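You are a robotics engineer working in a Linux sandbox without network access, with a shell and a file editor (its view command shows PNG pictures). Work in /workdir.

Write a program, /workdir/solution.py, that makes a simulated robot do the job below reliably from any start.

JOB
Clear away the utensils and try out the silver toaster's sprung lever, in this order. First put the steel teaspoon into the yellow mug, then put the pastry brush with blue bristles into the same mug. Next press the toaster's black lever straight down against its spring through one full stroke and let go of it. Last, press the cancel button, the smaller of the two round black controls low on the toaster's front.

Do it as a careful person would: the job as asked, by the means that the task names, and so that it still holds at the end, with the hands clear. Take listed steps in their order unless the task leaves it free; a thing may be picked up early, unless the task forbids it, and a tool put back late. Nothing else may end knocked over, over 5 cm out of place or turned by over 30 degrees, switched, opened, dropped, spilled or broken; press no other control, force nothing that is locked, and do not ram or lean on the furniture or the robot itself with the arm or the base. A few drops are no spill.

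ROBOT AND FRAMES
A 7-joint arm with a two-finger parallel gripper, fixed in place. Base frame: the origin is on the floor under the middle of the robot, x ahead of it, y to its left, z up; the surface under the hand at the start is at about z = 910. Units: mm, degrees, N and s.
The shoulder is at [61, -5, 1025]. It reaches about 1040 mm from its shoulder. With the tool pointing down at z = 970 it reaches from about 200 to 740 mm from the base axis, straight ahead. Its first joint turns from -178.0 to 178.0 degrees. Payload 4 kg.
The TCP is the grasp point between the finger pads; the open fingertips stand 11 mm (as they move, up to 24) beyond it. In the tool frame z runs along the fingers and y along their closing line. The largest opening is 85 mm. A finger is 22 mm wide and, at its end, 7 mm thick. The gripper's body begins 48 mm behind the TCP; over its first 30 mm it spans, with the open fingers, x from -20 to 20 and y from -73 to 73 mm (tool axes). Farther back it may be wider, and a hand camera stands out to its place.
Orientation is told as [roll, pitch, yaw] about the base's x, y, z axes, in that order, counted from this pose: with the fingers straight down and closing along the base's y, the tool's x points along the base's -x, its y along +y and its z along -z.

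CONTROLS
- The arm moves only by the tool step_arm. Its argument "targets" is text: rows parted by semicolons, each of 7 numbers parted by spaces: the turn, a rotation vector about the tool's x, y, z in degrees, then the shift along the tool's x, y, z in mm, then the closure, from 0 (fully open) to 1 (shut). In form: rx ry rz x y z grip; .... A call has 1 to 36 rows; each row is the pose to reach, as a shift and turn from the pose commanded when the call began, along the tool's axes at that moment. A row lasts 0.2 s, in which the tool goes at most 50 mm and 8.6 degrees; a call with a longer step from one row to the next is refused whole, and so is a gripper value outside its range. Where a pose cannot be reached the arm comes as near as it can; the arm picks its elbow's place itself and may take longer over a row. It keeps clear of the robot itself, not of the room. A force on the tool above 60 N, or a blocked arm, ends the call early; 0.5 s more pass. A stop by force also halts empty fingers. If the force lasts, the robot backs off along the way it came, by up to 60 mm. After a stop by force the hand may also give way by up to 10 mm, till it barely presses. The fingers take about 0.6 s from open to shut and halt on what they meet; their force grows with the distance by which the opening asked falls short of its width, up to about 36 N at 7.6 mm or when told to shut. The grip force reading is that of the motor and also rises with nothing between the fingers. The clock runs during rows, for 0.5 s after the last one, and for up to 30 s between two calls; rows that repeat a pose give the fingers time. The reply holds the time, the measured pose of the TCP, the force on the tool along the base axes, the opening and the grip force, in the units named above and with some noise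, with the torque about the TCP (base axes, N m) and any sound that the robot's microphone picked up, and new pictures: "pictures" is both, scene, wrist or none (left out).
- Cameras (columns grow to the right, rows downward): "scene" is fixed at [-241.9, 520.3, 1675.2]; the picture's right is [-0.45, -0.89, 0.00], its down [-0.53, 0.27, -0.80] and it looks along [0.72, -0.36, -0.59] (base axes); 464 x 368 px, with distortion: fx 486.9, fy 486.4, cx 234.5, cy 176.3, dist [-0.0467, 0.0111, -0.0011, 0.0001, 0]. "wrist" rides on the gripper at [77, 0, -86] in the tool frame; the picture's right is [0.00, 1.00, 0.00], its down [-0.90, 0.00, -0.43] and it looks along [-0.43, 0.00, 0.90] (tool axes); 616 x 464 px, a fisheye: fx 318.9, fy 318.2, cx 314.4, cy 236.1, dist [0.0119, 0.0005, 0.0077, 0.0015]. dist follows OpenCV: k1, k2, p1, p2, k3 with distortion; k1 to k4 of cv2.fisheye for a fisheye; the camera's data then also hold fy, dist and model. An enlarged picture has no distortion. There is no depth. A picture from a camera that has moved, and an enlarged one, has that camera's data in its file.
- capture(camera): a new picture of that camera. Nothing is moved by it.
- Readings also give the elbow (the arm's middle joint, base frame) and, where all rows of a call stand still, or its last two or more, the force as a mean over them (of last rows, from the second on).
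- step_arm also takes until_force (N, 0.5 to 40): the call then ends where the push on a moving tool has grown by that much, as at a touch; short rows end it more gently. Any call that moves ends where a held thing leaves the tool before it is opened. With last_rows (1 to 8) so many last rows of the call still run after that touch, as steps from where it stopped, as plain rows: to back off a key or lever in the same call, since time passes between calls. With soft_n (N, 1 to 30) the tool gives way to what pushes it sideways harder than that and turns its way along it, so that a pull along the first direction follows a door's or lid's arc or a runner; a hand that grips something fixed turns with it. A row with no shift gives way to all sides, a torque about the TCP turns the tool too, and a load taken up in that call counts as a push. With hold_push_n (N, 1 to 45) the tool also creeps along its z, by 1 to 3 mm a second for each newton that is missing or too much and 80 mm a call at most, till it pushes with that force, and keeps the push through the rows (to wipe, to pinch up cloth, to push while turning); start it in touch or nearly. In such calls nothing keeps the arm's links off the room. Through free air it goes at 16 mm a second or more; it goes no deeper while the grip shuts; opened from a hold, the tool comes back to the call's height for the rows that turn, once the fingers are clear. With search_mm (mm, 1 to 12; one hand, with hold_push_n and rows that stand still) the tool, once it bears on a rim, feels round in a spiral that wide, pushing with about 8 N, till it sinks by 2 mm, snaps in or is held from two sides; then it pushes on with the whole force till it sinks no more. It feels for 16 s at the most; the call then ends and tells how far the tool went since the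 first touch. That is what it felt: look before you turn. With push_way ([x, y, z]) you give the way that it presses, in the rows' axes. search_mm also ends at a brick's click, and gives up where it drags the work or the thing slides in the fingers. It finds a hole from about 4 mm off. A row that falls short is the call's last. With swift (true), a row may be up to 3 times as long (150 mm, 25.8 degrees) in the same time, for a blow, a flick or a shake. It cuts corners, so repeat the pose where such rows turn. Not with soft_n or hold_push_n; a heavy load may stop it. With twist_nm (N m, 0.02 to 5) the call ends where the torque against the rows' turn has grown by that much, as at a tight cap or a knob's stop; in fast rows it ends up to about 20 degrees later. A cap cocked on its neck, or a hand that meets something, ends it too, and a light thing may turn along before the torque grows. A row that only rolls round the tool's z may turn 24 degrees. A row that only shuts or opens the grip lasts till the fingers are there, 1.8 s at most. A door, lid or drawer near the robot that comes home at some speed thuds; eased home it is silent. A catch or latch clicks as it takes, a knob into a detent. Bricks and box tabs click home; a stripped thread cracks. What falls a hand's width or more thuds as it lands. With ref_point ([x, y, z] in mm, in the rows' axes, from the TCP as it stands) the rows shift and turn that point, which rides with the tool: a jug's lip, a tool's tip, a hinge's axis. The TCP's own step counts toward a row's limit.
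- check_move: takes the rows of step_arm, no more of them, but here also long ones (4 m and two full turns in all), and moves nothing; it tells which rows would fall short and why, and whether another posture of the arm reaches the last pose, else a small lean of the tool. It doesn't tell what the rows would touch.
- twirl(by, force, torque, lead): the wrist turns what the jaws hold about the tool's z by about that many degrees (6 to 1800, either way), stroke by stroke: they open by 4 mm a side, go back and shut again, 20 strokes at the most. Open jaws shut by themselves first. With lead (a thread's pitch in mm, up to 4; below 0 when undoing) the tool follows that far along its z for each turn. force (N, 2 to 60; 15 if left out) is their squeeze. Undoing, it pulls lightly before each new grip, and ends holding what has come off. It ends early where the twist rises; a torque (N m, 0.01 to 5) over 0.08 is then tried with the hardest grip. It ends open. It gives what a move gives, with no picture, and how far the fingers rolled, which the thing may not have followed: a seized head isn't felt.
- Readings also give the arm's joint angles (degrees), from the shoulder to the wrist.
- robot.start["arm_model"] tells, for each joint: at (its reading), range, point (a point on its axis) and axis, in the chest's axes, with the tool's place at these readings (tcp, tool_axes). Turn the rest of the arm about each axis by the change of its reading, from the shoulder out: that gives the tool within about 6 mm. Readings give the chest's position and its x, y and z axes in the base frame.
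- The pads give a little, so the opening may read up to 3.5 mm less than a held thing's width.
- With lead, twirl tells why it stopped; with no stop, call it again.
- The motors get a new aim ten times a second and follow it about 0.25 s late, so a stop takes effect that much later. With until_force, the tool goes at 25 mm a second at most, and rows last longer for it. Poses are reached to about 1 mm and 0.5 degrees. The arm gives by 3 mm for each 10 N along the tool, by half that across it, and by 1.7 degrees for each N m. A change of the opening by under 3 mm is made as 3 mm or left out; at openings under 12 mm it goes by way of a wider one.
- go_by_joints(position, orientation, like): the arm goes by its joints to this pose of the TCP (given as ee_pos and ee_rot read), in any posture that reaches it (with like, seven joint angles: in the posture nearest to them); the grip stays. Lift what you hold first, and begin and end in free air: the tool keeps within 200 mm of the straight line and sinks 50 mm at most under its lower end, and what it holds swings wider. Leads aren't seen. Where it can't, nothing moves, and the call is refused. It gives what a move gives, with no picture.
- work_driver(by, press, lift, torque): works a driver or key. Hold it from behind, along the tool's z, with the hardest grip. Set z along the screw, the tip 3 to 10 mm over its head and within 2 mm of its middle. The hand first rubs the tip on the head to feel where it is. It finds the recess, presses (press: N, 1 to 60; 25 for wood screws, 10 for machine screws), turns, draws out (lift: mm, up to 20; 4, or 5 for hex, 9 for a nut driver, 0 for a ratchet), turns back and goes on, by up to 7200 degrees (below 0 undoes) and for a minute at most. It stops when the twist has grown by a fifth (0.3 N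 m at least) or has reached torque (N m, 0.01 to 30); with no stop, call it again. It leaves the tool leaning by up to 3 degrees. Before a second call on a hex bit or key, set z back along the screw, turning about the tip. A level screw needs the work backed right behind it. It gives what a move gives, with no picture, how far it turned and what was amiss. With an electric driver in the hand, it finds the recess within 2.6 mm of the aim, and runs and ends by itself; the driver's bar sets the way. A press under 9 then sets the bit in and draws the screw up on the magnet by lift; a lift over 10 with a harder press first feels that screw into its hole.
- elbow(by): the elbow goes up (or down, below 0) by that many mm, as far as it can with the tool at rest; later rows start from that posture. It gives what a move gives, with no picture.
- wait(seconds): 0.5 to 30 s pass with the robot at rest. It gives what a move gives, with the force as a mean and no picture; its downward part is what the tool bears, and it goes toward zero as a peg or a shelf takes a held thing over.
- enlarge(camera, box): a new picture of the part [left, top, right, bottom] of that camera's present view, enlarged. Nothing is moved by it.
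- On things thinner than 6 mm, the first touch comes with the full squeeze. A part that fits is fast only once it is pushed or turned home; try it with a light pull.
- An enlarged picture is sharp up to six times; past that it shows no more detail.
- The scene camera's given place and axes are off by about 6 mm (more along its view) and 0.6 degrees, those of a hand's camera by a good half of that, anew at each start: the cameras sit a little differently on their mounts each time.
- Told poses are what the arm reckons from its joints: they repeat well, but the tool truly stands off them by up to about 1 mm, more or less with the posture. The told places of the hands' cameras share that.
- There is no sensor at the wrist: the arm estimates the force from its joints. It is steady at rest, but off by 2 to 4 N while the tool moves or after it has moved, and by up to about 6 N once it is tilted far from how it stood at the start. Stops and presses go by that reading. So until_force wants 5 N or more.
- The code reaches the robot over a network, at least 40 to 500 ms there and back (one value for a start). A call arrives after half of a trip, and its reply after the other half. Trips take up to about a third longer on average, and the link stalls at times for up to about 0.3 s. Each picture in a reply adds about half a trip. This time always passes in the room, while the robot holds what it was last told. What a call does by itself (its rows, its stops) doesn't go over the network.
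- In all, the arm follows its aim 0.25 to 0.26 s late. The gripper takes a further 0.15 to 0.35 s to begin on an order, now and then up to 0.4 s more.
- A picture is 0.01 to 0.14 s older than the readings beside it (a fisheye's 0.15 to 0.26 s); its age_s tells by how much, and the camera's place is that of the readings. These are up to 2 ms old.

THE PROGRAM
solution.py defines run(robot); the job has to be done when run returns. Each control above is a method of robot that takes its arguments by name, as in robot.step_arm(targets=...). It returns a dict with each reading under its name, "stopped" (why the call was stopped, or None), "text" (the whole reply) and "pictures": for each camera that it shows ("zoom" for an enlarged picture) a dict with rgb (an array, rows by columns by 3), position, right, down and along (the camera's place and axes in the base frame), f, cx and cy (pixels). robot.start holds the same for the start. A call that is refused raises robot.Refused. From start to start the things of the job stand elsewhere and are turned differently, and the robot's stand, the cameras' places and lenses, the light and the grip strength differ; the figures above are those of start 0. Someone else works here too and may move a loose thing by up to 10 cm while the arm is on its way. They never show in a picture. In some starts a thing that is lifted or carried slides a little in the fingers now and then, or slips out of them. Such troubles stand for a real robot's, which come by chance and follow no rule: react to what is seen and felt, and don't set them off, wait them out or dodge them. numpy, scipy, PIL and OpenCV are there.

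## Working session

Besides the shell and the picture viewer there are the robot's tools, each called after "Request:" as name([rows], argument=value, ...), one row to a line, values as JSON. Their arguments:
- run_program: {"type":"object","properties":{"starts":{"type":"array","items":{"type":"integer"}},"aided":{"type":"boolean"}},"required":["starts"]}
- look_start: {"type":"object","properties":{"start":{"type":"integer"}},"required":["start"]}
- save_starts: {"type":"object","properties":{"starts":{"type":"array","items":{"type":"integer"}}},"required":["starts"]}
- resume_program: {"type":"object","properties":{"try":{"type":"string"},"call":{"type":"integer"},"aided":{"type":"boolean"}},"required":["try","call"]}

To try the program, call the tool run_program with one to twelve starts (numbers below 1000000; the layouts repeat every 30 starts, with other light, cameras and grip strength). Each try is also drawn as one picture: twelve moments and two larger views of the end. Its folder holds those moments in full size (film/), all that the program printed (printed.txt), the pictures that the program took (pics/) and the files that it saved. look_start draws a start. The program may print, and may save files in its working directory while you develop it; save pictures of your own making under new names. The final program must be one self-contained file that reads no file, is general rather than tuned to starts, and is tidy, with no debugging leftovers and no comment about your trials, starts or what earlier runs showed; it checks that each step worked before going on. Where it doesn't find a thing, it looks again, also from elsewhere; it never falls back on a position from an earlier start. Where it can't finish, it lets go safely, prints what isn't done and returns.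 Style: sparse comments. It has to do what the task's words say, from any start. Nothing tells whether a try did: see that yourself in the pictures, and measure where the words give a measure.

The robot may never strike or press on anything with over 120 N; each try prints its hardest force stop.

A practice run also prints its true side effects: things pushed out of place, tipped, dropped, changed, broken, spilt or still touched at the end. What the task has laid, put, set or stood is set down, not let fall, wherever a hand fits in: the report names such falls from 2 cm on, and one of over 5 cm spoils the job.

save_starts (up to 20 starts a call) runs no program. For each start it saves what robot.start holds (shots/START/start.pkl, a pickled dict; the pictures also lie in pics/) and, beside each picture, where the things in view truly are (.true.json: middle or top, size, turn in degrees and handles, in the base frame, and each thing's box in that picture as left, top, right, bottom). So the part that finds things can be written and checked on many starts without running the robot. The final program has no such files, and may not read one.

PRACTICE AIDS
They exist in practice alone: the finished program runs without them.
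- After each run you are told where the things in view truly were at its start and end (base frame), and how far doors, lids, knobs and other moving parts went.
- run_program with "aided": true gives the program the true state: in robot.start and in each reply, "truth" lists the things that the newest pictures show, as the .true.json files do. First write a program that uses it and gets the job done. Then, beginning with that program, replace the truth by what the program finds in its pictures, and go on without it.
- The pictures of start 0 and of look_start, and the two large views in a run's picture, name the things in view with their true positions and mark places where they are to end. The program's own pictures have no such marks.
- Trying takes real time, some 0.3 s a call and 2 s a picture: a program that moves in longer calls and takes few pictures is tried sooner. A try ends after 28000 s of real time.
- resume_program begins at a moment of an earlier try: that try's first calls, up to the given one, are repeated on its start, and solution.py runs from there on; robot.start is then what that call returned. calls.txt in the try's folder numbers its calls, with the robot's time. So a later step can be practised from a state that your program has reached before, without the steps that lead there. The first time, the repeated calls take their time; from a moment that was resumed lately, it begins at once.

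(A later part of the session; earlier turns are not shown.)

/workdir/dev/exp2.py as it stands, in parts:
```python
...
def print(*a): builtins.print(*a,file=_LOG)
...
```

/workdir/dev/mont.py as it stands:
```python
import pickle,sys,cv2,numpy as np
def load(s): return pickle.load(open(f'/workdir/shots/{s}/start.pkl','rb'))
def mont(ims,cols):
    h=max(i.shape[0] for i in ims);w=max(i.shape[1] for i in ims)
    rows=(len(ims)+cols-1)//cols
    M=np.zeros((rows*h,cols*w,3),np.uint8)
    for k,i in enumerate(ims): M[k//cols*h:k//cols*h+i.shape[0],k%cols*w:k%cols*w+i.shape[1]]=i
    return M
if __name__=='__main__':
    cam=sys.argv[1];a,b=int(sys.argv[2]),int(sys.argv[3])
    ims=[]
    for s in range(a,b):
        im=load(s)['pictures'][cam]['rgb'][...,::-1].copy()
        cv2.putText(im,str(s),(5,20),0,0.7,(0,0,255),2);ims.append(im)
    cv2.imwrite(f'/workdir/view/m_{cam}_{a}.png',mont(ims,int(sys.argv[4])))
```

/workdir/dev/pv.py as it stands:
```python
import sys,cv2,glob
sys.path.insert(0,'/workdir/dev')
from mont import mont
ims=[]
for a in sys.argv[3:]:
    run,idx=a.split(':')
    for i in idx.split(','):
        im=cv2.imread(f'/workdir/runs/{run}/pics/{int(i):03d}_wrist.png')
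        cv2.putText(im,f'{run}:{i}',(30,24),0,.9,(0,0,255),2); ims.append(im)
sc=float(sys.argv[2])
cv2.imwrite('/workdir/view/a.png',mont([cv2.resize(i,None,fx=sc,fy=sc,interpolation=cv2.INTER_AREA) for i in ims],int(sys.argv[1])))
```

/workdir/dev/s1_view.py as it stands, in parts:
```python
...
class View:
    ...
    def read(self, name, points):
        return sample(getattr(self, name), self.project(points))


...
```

View /workdir/view/a.png

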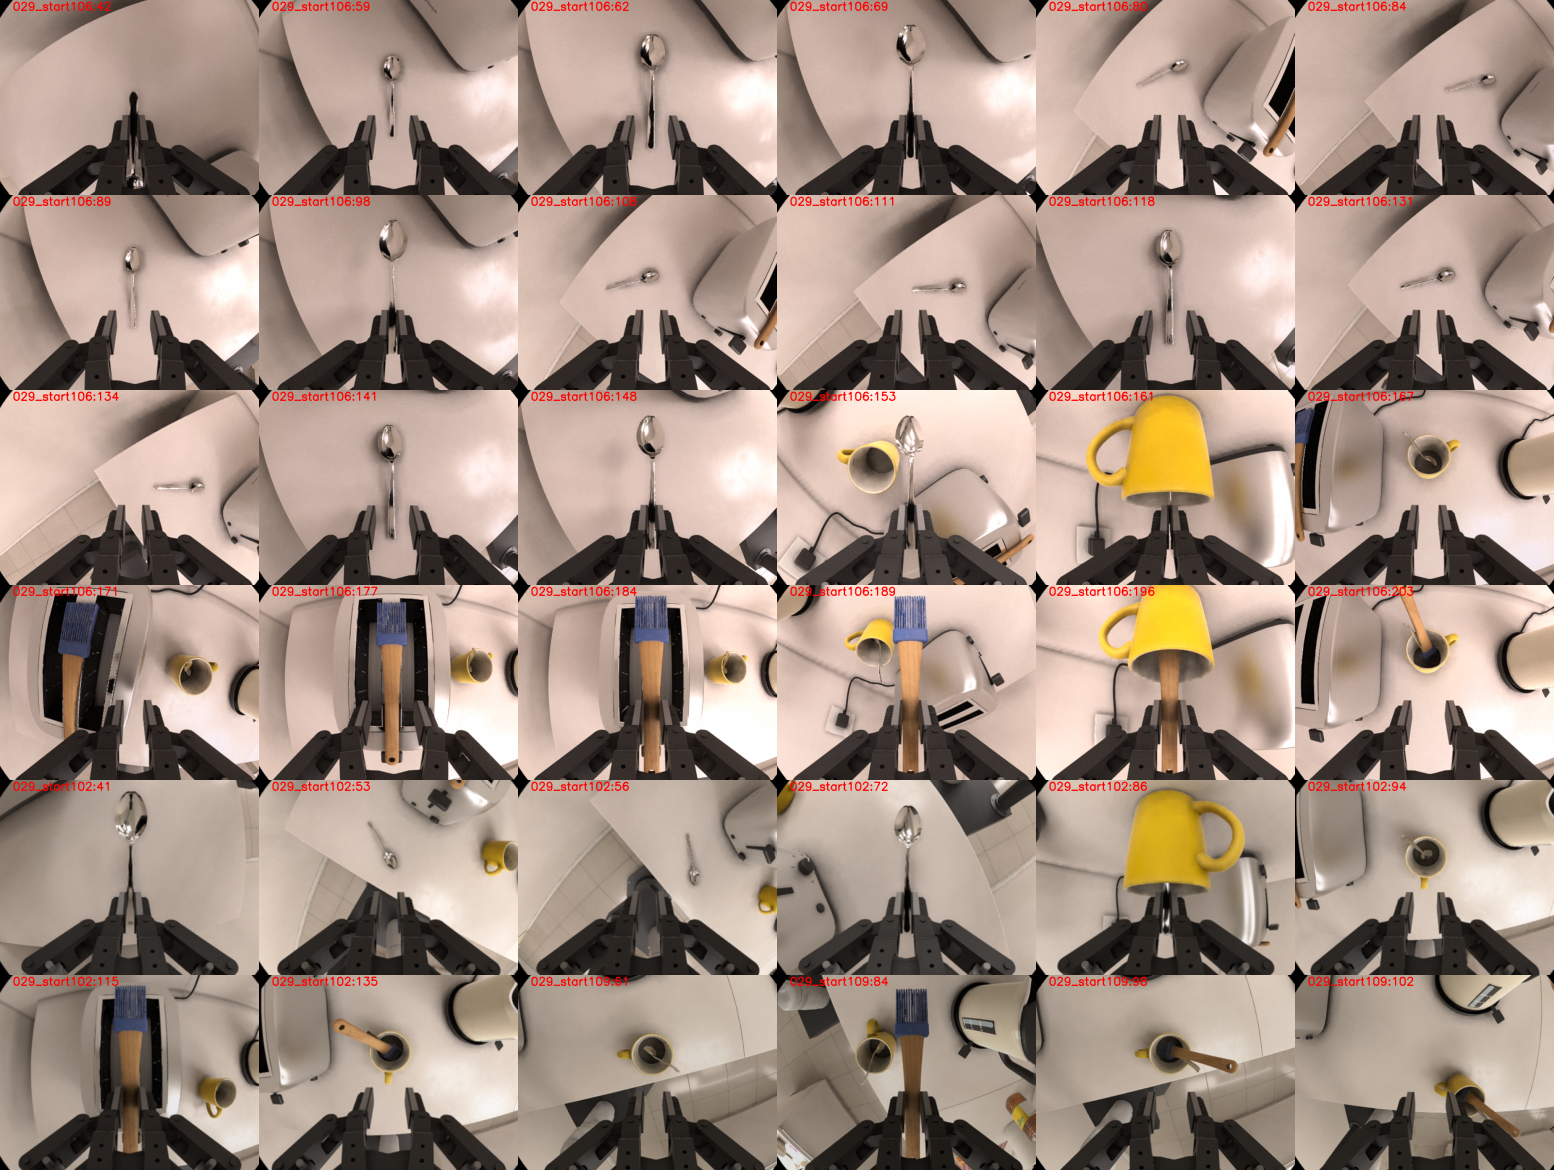

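```bash
cd /workdir && for d in runs/024_* runs/027_* runs/028_*; do echo -n "$(basename $d | sed 's/_start/:/')=$(grep -c 'left the tool' $d/log.txt) "; done; echo; grep -h -B3 "left the tool" runs/027_*/log.txt runs/028_*/log.txt | cut -c1-170 | head -70; for s in 104 107; do ls runs/029_start$s/pics | grep wrist.png | cut -c1-3 | tr '\n' ' '; echo; done
```

```text
024:50=0 024:51=2 024:54=0 024:55=2 024:56=2 024:58=0 024:59=1 024:60=0 027:70=2 027:71=0 027:72=0 027:73=0 027:74=1 027:75=0 027:76=0 027:77=0 027:78=0 027:79=0 027:80=0 027:81=0 028:74=0 028:82=0 028:83=3 028:84=0 028:85=0 028:86=0 028:87=0 028:88=2 028:89=0 028:90=0 
  feel 6 3.00 -> False t=80.0 [389.3, 274.9, 941.1] [9, 25, 0] F=[-2, 0, 1] w=32.5 q=[30, 15, -26, 119, 42, 37, -78]   [0.0s]
  feel 5 1.00 -> True t=83.0 [389.6, 274.3, 935.1] [10, 25, 0] F=[-2, 0, 1] w=32.5 q=[31, 15, -25, 120, 44, 35, -79]  stopped in row 10: the force on the tool changed b [
  open_to 0 -> None t=85.3 [389.6, 274.4, 936.0] [10, 25, 0] F=[-1, 0, 1] w=8.4 q=[31, 15, -25, 120, 44, 35, -79]   [0.0s]
  pick_up raised Interrupted stopped in row 4: the held thing left the tool; the commanded pose is now the me
--
  feel 6 3.00 -> False t=118.0 [387.1, 271.8, 941.3] [9, 25, 0] F=[-2, 0, 1] w=32.9 q=[30, 14, -26, 120, 43, 36, -78]   [0.0s]
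  feel 5 1.00 -> True t=121.3 [386.5, 272.0, 935.4] [9, 25, 0] F=[-2, 0, 1] w=32.9 q=[31, 15, -25, 121, 44, 35, -79]  stopped in row 11: the force on the tool changed b [
  open_to 0 -> None t=123.6 [386.7, 272.2, 936.2] [9, 25, 0] F=[-3, 0, 2] w=8.4 q=[31, 15, -25, 121, 44, 35, -79]   [0.0s]
  pick_up raised Interrupted stopped in row 4: the held thing left the tool; the commanded pose is now the me
--
  feel 6 3.00 -> False t=111.7 [483.5, 370.1, 945.2] [209, -37, 0] F=[3, 2, 0] w=32.5 q=[53, 22, 8, 112, 37, 13, 129]   [0.0s]
  feel 5 1.00 -> False t=115.1 [483.7, 370.2, 935.3] [209, -37, 0] F=[1, 1, 2] w=32.5 q=[55, 23, 10, 113, 38, 10, 127]   [0.0s]
  open_to 0 -> None t=117.7 [484.2, 369.3, 936.1] [209, -37, 0] F=[2, 0, 3] w=8.1 q=[55, 23, 11, 114, 38, 10, 126]   [0.0s]
  pick_up raised Interrupted stopped in row 4: the held thing left the tool; the commanded pose is now the me
--
  look 14 pick_up t=104.4 w=8.4 held c=[31.0, -0.0, 29.0] h=[13.0, -0.0, 24.0] tilt=13 z=[950.0, 971.0] mug=[257.0, 168.0, 957.0],-53.0,0 pas=[520.0, 250.0, 1105.0],0.0,0
  find_held  -> Lie([97.8, 2.1, 49.3] yaw 1.4 z 0.27) q=0.61 [0.1s]
> put_in_mug 
  reach raised Interrupted stopped in row 5: the held thing left the tool; the commanded pose is now the me
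  put_in_mug raised Interrupted stopped in row 5: the held thing left the tool; the commanded pose is now the me
--
  feel 6 3.00 -> False t=139.7 [250.6, 375.0, 941.0] [13, 17, 0] F=[2, 0, 0] w=32.9 q=[52, 19, -28, 110, 32, 50, -86]   [0.0s]
  feel 5 1.00 -> True t=142.3 [250.1, 375.0, 935.5] [13, 17, 0] F=[2, -1, 1] w=33.2 q=[52, 19, -28, 111, 33, 49, -86]  stopped in row 9: the force on the tool changed by 
  open_to 0 -> None t=144.3 [250.1, 375.1, 936.6] [13, 17, 0] F=[2, -2, 2] w=8.7 q=[52, 19, -28, 111, 33, 49, -86]   [0.0s]
  pick_up raised Interrupted stopped in row 4: the held thing left the tool; the commanded pose is now the me
--
  look 18 pick_up t=148.9 w=16.5 tea=[304.0, -320.0, 979.0],69.0,65 mug=[315.0, -284.0, 957.0],75.0,0 held c=[20.0, -0.0, 34.0] h=[-15.0, 0.0, 18.0] tilt=0 z=[1144.0, 115
  find_held  -> Lie([114.0, -0.6, 72.4] yaw -0.4 z 0.40) q=0.60 [0.1s]
> put_in_mug 
  reach raised Interrupted stopped in row 16: the held thing left the tool; the commanded pose is now the m
  put_in_mug raised Interrupted stopped in row 16: the held thing left the tool; the commanded pose is now the m
000 005 008 011 014 016 019 021 024 032 034 039 042 049 055 057 064 072 075 080 083 090 095 097 103 110 114 120 124 132 141 
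000 006 008 011 013 016 018 021 023 033 035 042 044 052 056 058 065 073 076 081 083 090 096 098 104 111 115 120 123 131 143 
```

```bash
cd /workdir && python dev/pv.py 6 0.42 029_start104:32,34,39,42,49,72 029_start107:33,35,42,44,52,73
```

```text
(no output)
```

View /workdir/view/a.png

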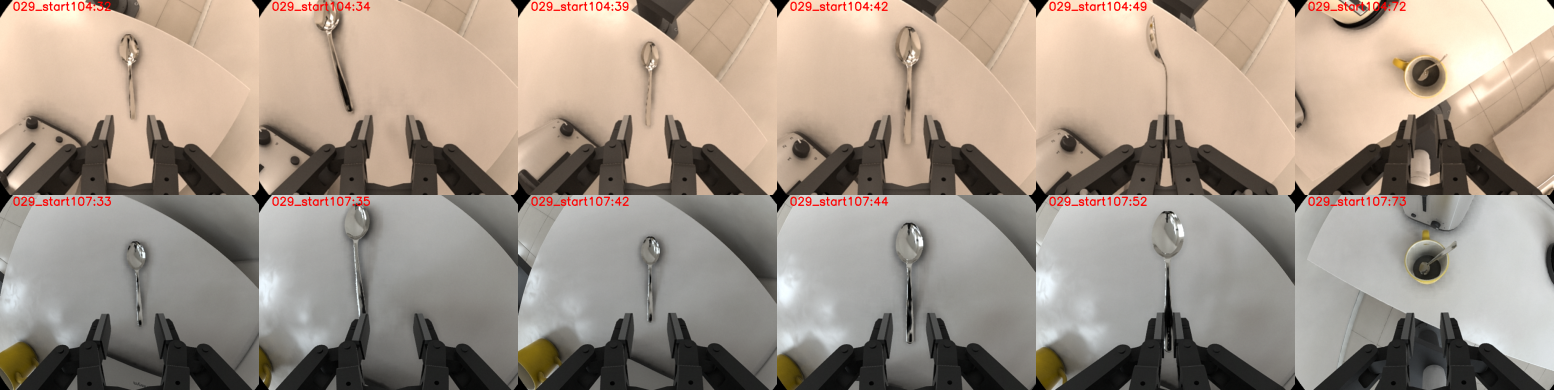

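Request:
run_program(starts=[110,111,112,113,114,115,116,117,118,119], aided=false)

```text
start 110: the program ran to its end; ended at 290 s after 141 calls; force stops 0; side effects: none; picture: runs/030_start110/film.png
truly, at the start (base frame, mm): teaspoon middle [311.0, 157.0, 917.0], turned 88.0 degrees; mug middle [436.0, -224.0, 957.0], turned 179.0 degrees; pastry brush middle [620.0, 250.0, 1105.0], turned 0.0 degrees; toaster lever middle [621.0, 250.0, 1036.0], slid to -0.0 (shut 0.0, open 76.0); toaster cancel button middle [515.0, 280.0, 948.0], slid to -0.0 (shut 0.0, open 2.0); kettle lid middle [658.0, -236.0, 1125.0], turned to -0.0 degrees (shut 0.0, open 82.0); toaster browning dial middle [512.0, 220.0, 948.0], turned to 100.0 degrees (shut 0.0, open 250.0); toaster middle [652.0, 250.0, 1005.0], turned -90.0 degrees
truly, at the end (base frame, mm): teaspoon middle [451.0, -247.0, 981.0], turned 89.0 degrees; mug middle [436.0, -224.0, 957.0], turned 179.0 degrees; pastry brush middle [449.0, -249.0, 1011.0], turned 87.0 degrees; toaster lever middle [621.0, 250.0, 1036.0], slid to -0.0 (shut 0.0, open 76.0); toaster cancel button middle [515.0, 280.0, 948.0], slid to -0.0 (shut 0.0, open 2.0); toaster browning dial middle [512.0, 220.0, 948.0], turned to 100.0 degrees (shut 0.0, open 250.0); toaster middle [652.0, 250.0, 1005.0], turned -90.0 degrees
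truly, parts that move: toaster lever slides from 0 (shut) to 76 (open) mm: -0 at the start, -0 to 75.7 on the way, -0 at the end; toaster cancel button slides from 0 (shut) to 2 (open) mm: -0 at the start, -0 to 1.5 on the way, -0 at the end; kettle lid turns from 0 (shut) to 82 (open) degrees: -0 at the start, -0 to -0 on the way, -0 at the end; toaster browning dial turns from 0 (shut) to 250 (open) degrees: 100 at the start, 100 to 100 on the way, 100 at the end; kettle switch turns from 0 (shut) to 14 (open) degrees: 0 at the start, 0 to 0 on the way, 0 at the end

start 111: the program ran to its end; ended at 269 s after 112 calls; force stops 0; side effects: none; picture: runs/030_start111/film.png
truly, at the start (base frame, mm): teaspoon middle [559.0, 60.0, 917.0], turned -39.0 degrees; mug middle [392.0, -92.0, 957.0], turned -141.0 degrees; pastry brush middle [615.0, -261.0, 1105.0], turned -45.0 degrees; toaster lever middle [616.0, -262.0, 1036.0], slid to -0.0 (shut 0.0, open 76.0); toaster browning dial middle [517.0, -206.0, 948.0], turned to 100.0 degrees (shut 0.0, open 250.0); toaster middle [638.0, -284.0, 1005.0], turned -135.0 degrees; kettle lid middle [299.0, -632.0, 1125.0], turned to -0.0 degrees (shut 0.0, open 82.0)
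truly, at the end (base frame, mm): mug middle [392.0, -92.0, 957.0], turned -141.0 degrees; pastry brush middle [423.0, -61.0, 1011.0], turned -132.0 degrees; toaster lever middle [616.0, -262.0, 1036.0], slid to -0.0 (shut 0.0, open 76.0); toaster browning dial middle [517.0, -206.0, 948.0], turned to 100.0 degrees (shut 0.0, open 250.0); toaster middle [638.0, -284.0, 1005.0], turned -135.0 degrees; toaster plug middle [678.0, -578.0, 1080.0], turned -135.0 degrees; toaster cord middle [689.0, -511.0, 943.0]
truly, parts that move: toaster lever slides from 0 (shut) to 76 (open) mm: -0 at the start, -0 to 75.6 on the way, -0 at the end; toaster browning dial turns from 0 (shut) to 250 (open) degrees: 100 at the start, 100 to 100 on the way, 100 at the end; kettle lid turns from 0 (shut) to 82 (open) degrees: -0 at the start, -0 to -0 on the way, -0 at the end; kettle switch turns from 0 (shut) to 14 (open) degrees: 0 at the start, 0 to 0 on the way, 0 at the end; toaster cancel button slides from 0 (shut) to 2 (open) mm: -0 at the start, -0 to 2 on the way, -0 at the end

start 112: the program ran to its end; ended at 260 s after 106 calls; force stops 0; side effects: none; picture: runs/030_start112/film.png
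truly, at the start (base frame, mm): teaspoon middle [316.0, 248.0, 917.0], turned 121.0 degrees; mug middle [400.0, -176.0, 957.0], turned 124.0 degrees; pastry brush middle [570.0, 250.0, 1105.0], turned 0.0 degrees; toaster lever middle [571.0, 250.0, 1036.0], slid to -0.0 (shut 0.0, open 76.0); toaster cancel button middle [465.0, 280.0, 948.0], slid to -0.0 (shut 0.0, open 2.0); toaster browning dial middle [462.0, 220.0, 948.0], turned to 100.0 degrees (shut 0.0, open 250.0); toaster middle [602.0, 250.0, 1005.0], turned -90.0 degrees; kettle lid middle [608.0, -236.0, 1125.0], turned to -0.0 degrees (shut 0.0, open 82.0)
truly, at the end (base frame, mm): mug middle [400.0, -176.0, 957.0], turned 124.0 degrees; pastry brush middle [408.0, -216.0, 1011.0], turned 89.0 degrees; toaster lever middle [571.0, 250.0, 1036.0], slid to -0.0 (shut 0.0, open 76.0); toaster cancel button middle [465.0, 280.0, 948.0], slid to -0.0 (shut 0.0, open 2.0); toaster browning dial middle [462.0, 220.0, 948.0], turned to 100.0 degrees (shut 0.0, open 250.0); toaster middle [602.0, 250.0, 1005.0], turned -90.0 degrees
truly, parts that move: toaster lever slides from 0 (shut) to 76 (open) mm: -0 at the start, -0 to 75.6 on the way, -0 at the end; toaster cancel button slides from 0 (shut) to 2 (open) mm: -0 at the start, -0 to 1.8 on the way, -0 at the end; toaster browning dial turns from 0 (shut) to 250 (open) degrees: 100 at the start, 100 to 100 on the way, 100 at the end; kettle lid turns from 0 (shut) to 82 (open) degrees: -0 at the start, -0 to -0 on the way, -0 at the end; kettle switch turns from 0 (shut) to 14 (open) degrees: 0 at the start, 0 to 0 on the way, 0 at the end

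start 113: the program ran to its end; ended at 238 s after 107 calls; force stops 0; side effects: none; picture: runs/030_start113/film.png
truly, at the start (base frame, mm): teaspoon middle [294.0, 488.0, 917.0], turned 32.0 degrees; mug middle [257.0, 168.0, 957.0], turned -53.0 degrees; pastry brush middle [520.0, 250.0, 1105.0], turned 0.0 degrees; toaster lever middle [521.0, 250.0, 1036.0], slid to -0.0 (shut 0.0, open 76.0); toaster browning dial middle [412.0, 220.0, 948.0], turned to 100.0 degrees (shut 0.0, open 250.0); toaster middle [552.0, 250.0, 1005.0], turned -90.0 degrees
truly, at the end (base frame, mm): teaspoon middle [239.0, 202.0, 981.0], turned -67.0 degrees; mug middle [257.0, 168.0, 957.0], turned -53.0 degrees; pastry brush middle [240.0, 207.0, 1011.0], turned -77.0 degrees; toaster lever middle [521.0, 250.0, 1036.0], slid to -0.0 (shut 0.0, open 76.0); toaster cancel button middle [415.0, 280.0, 948.0], slid to -0.0 (shut 0.0, open 2.0); toaster browning dial middle [412.0, 220.0, 948.0], turned to 100.0 degrees (shut 0.0, open 250.0); toaster middle [552.0, 250.0, 1005.0], turned -90.0 degrees
truly, parts that move: toaster lever slides from 0 (shut) to 76 (open) mm: -0 at the start, -0 to 75.6 on the way, -0 at the end; toaster browning dial turns from 0 (shut) to 250 (open) degrees: 100 at the start, 100 to 100 on the way, 100 at the end; kettle lid turns from 0 (shut) to 82 (open) degrees: -0 at the start, -0 to -0 on the way, -0 at the end; kettle switch turns from 0 (shut) to 14 (open) degrees: 0 at the start, 0 to 0 on the way, 0 at the end; toaster cancel button slides from 0 (shut) to 2 (open) mm: -0 at the start, -0 to 2 on the way, -0 at the end

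start 114: the program ran to its end; ended at 292 s after 116 calls; force stops 0; side effects: none; picture: runs/030_start114/film.png
truly, at the start (base frame, mm): teaspoon middle [564.0, 476.0, 917.0], turned 125.0 degrees; mug middle [386.0, 57.0, 957.0], turned -109.0 degrees; pastry brush middle [620.0, 200.0, 1105.0], turned 0.0 degrees; toaster lever middle [621.0, 200.0, 1036.0], slid to -0.0 (shut 0.0, open 76.0); toaster cancel button middle [515.0, 230.0, 948.0], slid to -0.0 (shut 0.0, open 2.0); toaster browning dial middle [512.0, 170.0, 948.0], turned to 100.0 degrees (shut 0.0, open 250.0); toaster middle [652.0, 200.0, 1005.0], turned -90.0 degrees
truly, at the end (base frame, mm): mug middle [386.0, 57.0, 957.0], turned -109.0 degrees; pastry brush middle [403.0, 98.0, 1010.0], turned -114.0 degrees; toaster lever middle [621.0, 200.0, 1036.0], slid to -0.0 (shut 0.0, open 76.0); toaster middle [652.0, 200.0, 1005.0], turned -90.0 degrees; toaster browning dial middle [512.0, 170.0, 948.0], turned to 100.0 degrees (shut 0.0, open 250.0); toaster plug middle [888.0, 20.0, 1080.0], turned -90.0 degrees; toaster cord middle [849.0, 76.0, 943.0]
truly, parts that move: toaster lever slides from 0 (shut) to 76 (open) mm: -0 at the start, -0 to 75.6 on the way, -0 at the end; toaster cancel button slides from 0 (shut) to 2 (open) mm: -0 at the start, -0 to 1.8 on the way, -0 at the end; toaster browning dial turns from 0 (shut) to 250 (open) degrees: 100 at the start, 100 to 100 on the way, 100 at the end; kettle lid turns from 0 (shut) to 82 (open) degrees: -0 at the start, -0 to -0 on the way, -0 at the end; kettle switch turns from 0 (shut) to 14 (open) degrees: 0 at the start, 0 to 0 on the way, 0 at the end

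start 115: the program ran to its end; ended at 300 s after 134 calls; force stops 0; side effects: none; picture: runs/030_start115/film.png
truly, at the start (base frame, mm): teaspoon middle [361.0, 194.0, 917.0], turned -143.0 degrees; mug middle [370.0, -26.0, 957.0], turned 162.0 degrees; pastry brush middle [570.0, 200.0, 1105.0], turned 0.0 degrees; toaster lever middle [571.0, 200.0, 1036.0], slid to -0.0 (shut 0.0, open 76.0); toaster browning dial middle [462.0, 170.0, 948.0], turned to 100.0 degrees (shut 0.0, open 250.0)
truly, at the end (base frame, mm): teaspoon middle [400.0, -14.0, 981.0], turned -118.0 degrees; mug middle [370.0, -26.0, 957.0], turned 162.0 degrees; pastry brush middle [407.0, -13.0, 1010.0], turned -133.0 degrees; toaster lever middle [571.0, 200.0, 1036.0], slid to -0.0 (shut 0.0, open 76.0); toaster cancel button middle [465.0, 230.0, 948.0], slid to -0.0 (shut 0.0, open 2.0); toaster browning dial middle [462.0, 170.0, 948.0], turned to 100.0 degrees (shut 0.0, open 250.0); toaster middle [602.0, 200.0, 1005.0], turned -90.0 degrees
truly, parts that move: toaster lever slides from 0 (shut) to 76 (open) mm: -0 at the start, -0 to 75.6 on the way, -0 at the end; toaster browning dial turns from 0 (shut) to 250 (open) degrees: 100 at the start, 100 to 100 on the way, 100 at the end; toaster cancel button slides from 0 (shut) to 2 (open) mm: -0 at the start, -0 to 2 on the way, -0 at the end; kettle lid turns from 0 (shut) to 82 (open) degrees: -0 at the start, -0 to -0 on the way, -0 at the end; kettle switch turns from 0 (shut) to 14 (open) degrees: 0 at the start, 0 to 0 on the way, 0 at the end

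start 116: the program ran to its end; ended at 263 s after 117 calls; force stops 0; side effects: none; picture: runs/030_start116/film.png
truly, at the start (base frame, mm): teaspoon middle [328.0, 492.0, 917.0], turned 171.0 degrees; mug middle [362.0, -71.0, 957.0], turned -123.0 degrees; pastry brush middle [570.0, 250.0, 1105.0], turned 0.0 degrees; toaster lever middle [571.0, 250.0, 1036.0], slid to -0.0 (shut 0.0, open 76.0); toaster browning dial middle [462.0, 220.0, 948.0], turned to 100.0 degrees (shut 0.0, open 250.0)
truly, at the end (base frame, mm): teaspoon middle [378.0, -76.0, 980.0], turned 107.0 degrees; mug middle [362.0, -71.0, 957.0], turned -123.0 degrees; pastry brush middle [382.0, -79.0, 1011.0], turned 110.0 degrees; toaster lever middle [571.0, 250.0, 1036.0], slid to -0.0 (shut 0.0, open 76.0); toaster cancel button middle [465.0, 280.0, 948.0], slid to -0.0 (shut 0.0, open 2.0); toaster browning dial middle [462.0, 220.0, 948.0], turned to 100.0 degrees (shut 0.0, open 250.0); toaster middle [602.0, 250.0, 1005.0], turned -90.0 degrees
truly, parts that move: toaster lever slides from 0 (shut) to 76 (open) mm: -0 at the start, -0 to 75.6 on the way, -0 at the end; toaster browning dial turns from 0 (shut) to 250 (open) degrees: 100 at the start, 100 to 100 on the way, 100 at the end; kettle lid turns from 0 (shut) to 82 (open) degrees: -0 at the start, -0 to -0 on the way, -0 at the end; kettle switch turns from 0 (shut) to 14 (open) degrees: 0 at the start, 0 to 0 on the way, 0 at the end; toaster cancel button slides from 0 (shut) to 2 (open) mm: -0 at the start, -0 to 2 on the way, -0 at the end

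start 117: the program ran to its end; ended at 281 s after 114 calls; force stops 0; side effects: none; picture: runs/030_start117/film.png
truly, at the start (base frame, mm): teaspoon middle [269.0, 306.0, 917.0], turned -61.0 degrees; mug middle [235.0, 20.0, 957.0], turned 117.0 degrees; pastry brush middle [520.0, 200.0, 1105.0], turned 0.0 degrees; toaster lever middle [521.0, 200.0, 1036.0], slid to -0.0 (shut 0.0, open 76.0); toaster browning dial middle [412.0, 170.0, 948.0], turned to 100.0 degrees (shut 0.0, open 250.0)
truly, at the end (base frame, mm): mug middle [235.0, 20.0, 957.0], turned 117.0 degrees; pastry brush middle [252.0, 29.0, 1009.0], turned -109.0 degrees; toaster lever middle [521.0, 200.0, 1036.0], slid to -0.0 (shut 0.0, open 76.0); toaster cancel button middle [415.0, 230.0, 948.0], slid to -0.0 (shut 0.0, open 2.0); toaster browning dial middle [412.0, 170.0, 948.0], turned to 100.0 degrees (shut 0.0, open 250.0); toaster middle [552.0, 200.0, 1005.0], turned -90.0 degrees
truly, parts that move: toaster lever slides from 0 (shut) to 76 (open) mm: -0 at the start, -0 to 75.6 on the way, -0 at the end; toaster browning dial turns from 0 (shut) to 250 (open) degrees: 100 at the start, 100 to 100 on the way, 100 at the end; toaster cancel button slides from 0 (shut) to 2 (open) mm: -0 at the start, -0 to 2 on the way, -0 at the end; kettle lid turns from 0 (shut) to 82 (open) degrees: -0 at the start, -0 to -0 on the way, -0 at the end; kettle switch turns from 0 (shut) to 14 (open) degrees: 0 at the start, 0 to 0 on the way, 0 at the end

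start 118: the program ran to its end; ended at 272 s after 122 calls; force stops 0; side effects: none; picture: runs/030_start118/film.png
truly, at the start (base frame, mm): teaspoon middle [569.0, 357.0, 917.0], turned -1.0 degrees; mug middle [315.0, -284.0, 957.0], turned 75.0 degrees; pastry brush middle [570.0, 200.0, 1105.0], turned 0.0 degrees; toaster lever middle [571.0, 200.0, 1036.0], slid to -0.0 (shut 0.0, open 76.0); toaster cancel button middle [465.0, 230.0, 948.0], slid to -0.0 (shut 0.0, open 2.0); toaster browning dial middle [462.0, 170.0, 948.0], turned to 100.0 degrees (shut 0.0, open 250.0); toaster middle [602.0, 200.0, 1005.0], turned -90.0 degrees
truly, at the end (base frame, mm): mug middle [315.0, -284.0, 957.0], turned 75.0 degrees; pastry brush middle [306.0, -328.0, 1009.0], turned 79.0 degrees; toaster lever middle [571.0, 200.0, 1036.0], slid to -0.0 (shut 0.0, open 76.0); toaster cancel button middle [465.0, 230.0, 948.0], slid to -0.0 (shut 0.0, open 2.0); toaster browning dial middle [462.0, 170.0, 948.0], turned to 100.0 degrees (shut 0.0, open 250.0); toaster middle [602.0, 200.0, 1005.0], turned -90.0 degrees
truly, parts that move: toaster lever slides from 0 (shut) to 76 (open) mm: -0 at the start, -0 to 75.6 on the way, -0 at the end; toaster cancel button slides from 0 (shut) to 2 (open) mm: -0 at the start, -0 to 1.8 on the way, -0 at the end; toaster browning dial turns from 0 (shut) to 250 (open) degrees: 100 at the start, 100 to 100 on the way, 100 at the end; kettle lid turns from 0 (shut) to 82 (open) degrees: -0 at the start, -0 to -0 on the way, -0 at the end; kettle switch turns from 0 (shut) to 14 (open) degrees: 0 at the start, 0 to 0 on the way, 0 at the end

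start 119: the program ran to its end; ended at 351 s after 173 calls; force stops 0; side effects: none; picture: runs/030_start119/film.png
truly, at the start (base frame, mm): teaspoon middle [435.0, 486.0, 917.0], turned 92.0 degrees; mug middle [296.0, 7.0, 957.0], turned 44.0 degrees; pastry brush middle [570.0, 250.0, 1105.0], turned 0.0 degrees; toaster lever middle [571.0, 250.0, 1036.0], slid to -0.0 (shut 0.0, open 76.0); toaster browning dial middle [462.0, 220.0, 948.0], turned to 100.0 degrees (shut 0.0, open 250.0); toaster middle [602.0, 250.0, 1005.0], turned -90.0 degrees
truly, at the end (base frame, mm): teaspoon middle [294.0, -25.0, 981.0], turned 108.0 degrees; mug middle [296.0, 7.0, 957.0], turned 44.0 degrees; pastry brush middle [300.0, -28.0, 1010.0], turned 122.0 degrees; toaster lever middle [571.0, 250.0, 1036.0], slid to -0.0 (shut 0.0, open 76.0); toaster cancel button middle [465.0, 280.0, 948.0], slid to -0.0 (shut 0.0, open 2.0); toaster browning dial middle [462.0, 220.0, 948.0], turned to 100.0 degrees (shut 0.0, open 250.0); toaster middle [602.0, 250.0, 1005.0], turned -90.0 degrees
truly, parts that move: toaster lever slides from 0 (shut) to 76 (open) mm: -0 at the start, -0 to 75.6 on the way, -0 at the end; toaster browning dial turns from 0 (shut) to 250 (open) degrees: 100 at the start, 100 to 100 on the way, 100 at the end; kettle lid turns from 0 (shut) to 82 (open) degrees: -0 at the start, -0 to -0 on the way, -0 at the end; kettle switch turns from 0 (shut) to 14 (open) degrees: 0 at the start, 0 to 0 on the way, 0 at the end; toaster cancel button slides from 0 (shut) to 2 (open) mm: -0 at the start, -0 to 1.9 on the way, -0 at the end
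```

```bash
cd /workdir && cat > dev/endv.py <<'E'
import sys,cv2,glob,numpy as np,json
sys.path.insert(0,'/workdir/dev')
from mont import mont
ims=[]
for s in sys.argv[2:]:
    d=f'/workdir/runs/{sys.argv[1]}_start{s}'
    fs=sorted(glob.glob(d+'/pics/*_wrist.png'))
    print(s,len(fs),repr(open(d+'/printed.txt').read()))
    for f in (fs[-6],fs[-5]):
        im=cv2.imread(f); h=cv2.cvtColor(im,cv2.COLOR_BGR2HSV)
        m=((h[...,0]>19)&(h[...,0]<35)&(h[...,1]>110)&(h[...,2]>60))
        y,x=(np.median(np.argwhere(m),0).astype(int) if m.sum()>30 else (232,308))
        x=np.clip(x,110,506);y=np.clip(y,110,354)
        c=im[y-110:y+110,x-110:x+110].copy()
        cv2.putText(c,f'{s}:{f[-13:-10]}',(3,14),0,.5,(0,0,255),1); ims.append(c)
cv2.imwrite('/workdir/view/a.png',mont(ims,6))
E
python dev/endv.py 030 111 112 114 117 118 119; for d in runs/030_start*; do echo -n "$(basename $d) pics=$(ls $d/pics | grep -c wrist.png) printed=$(wc -c <$d/printed.txt); "; done
```

```text
111 31 ''
112 29 ''
114 31 ''
117 29 ''
118 31 ''
119 42 ''
030_start110 pics=38 printed=0; 030_start111 pics=31 printed=0; 030_start112 pics=29 printed=0; 030_start113 pics=29 printed=0; 030_start114 pics=31 printed=0; 030_start115 pics=34 printed=0; 030_start116 pics=31 printed=0; 030_start117 pics=29 printed=0; 030_start118 pics=31 printed=0; 030_start119 pics=42 printed=0; 
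```

View /workdir/view/a.png

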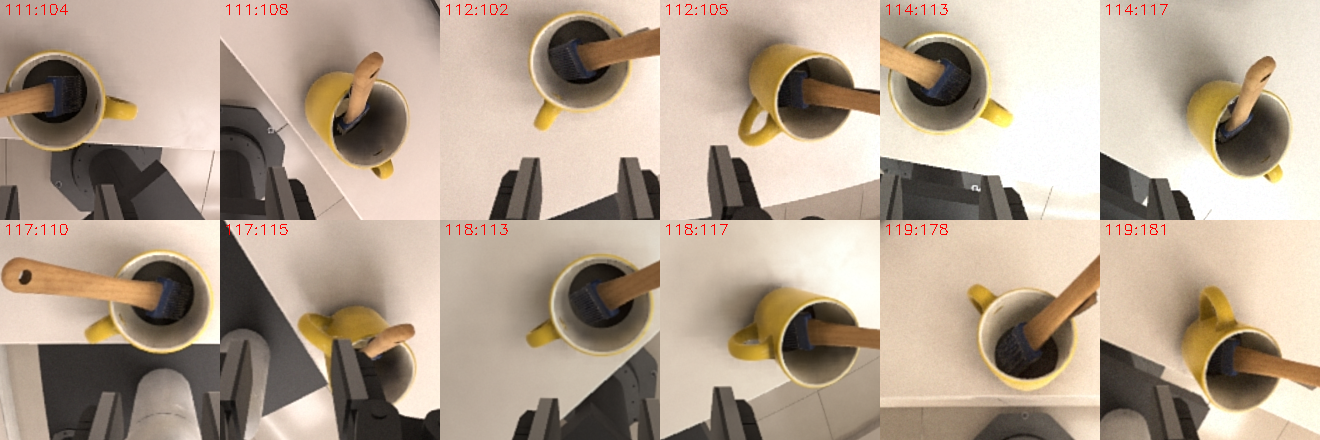

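```bash
cd /workdir && cat > dev/endw.py <<'E'
import sys,cv2,glob,numpy as np
sys.path.insert(0,'/workdir/dev')
from mont import mont
ims=[]
for s in sys.argv[2:]:
    d=f'/workdir/runs/{sys.argv[1]}_start{s}'
    fs=sorted(glob.glob(d+'/pics/*_wrist.png'))
    for f,r in ((fs[-9],90),(fs[-5],70),(sorted(glob.glob(d+'/film/*'))[-1],40)):
        im=cv2.imread(f); h=cv2.cvtColor(im,cv2.COLOR_BGR2HSV)
        m=((h[...,0]>19)&(h[...,0]<35)&(h[...,1]>130)&(h[...,2]>60))
        y,x=(np.median(np.argwhere(m),0).astype(int) if m.sum()>30 else (232,308))
        x=np.clip(x+(20 if r==70 else 0),r,im.shape[1]-r);y=np.clip(y,r,im.shape[0]-r)
        c=cv2.resize(im[y-r:y+r,x-r:x+r],(240,240),interpolation=cv2.INTER_CUBIC)
        cv2.putText(c,f'{s}:{f.split("/")[-1][:-4]}',(3,14),0,.5,(0,0,255),1); ims.append(c)
cv2.imwrite('/workdir/view/a.png',mont(ims,3 if len(ims)<10 else 6))
E
python dev/endw.py 030 112 117 118
```

```text
(no output)
```

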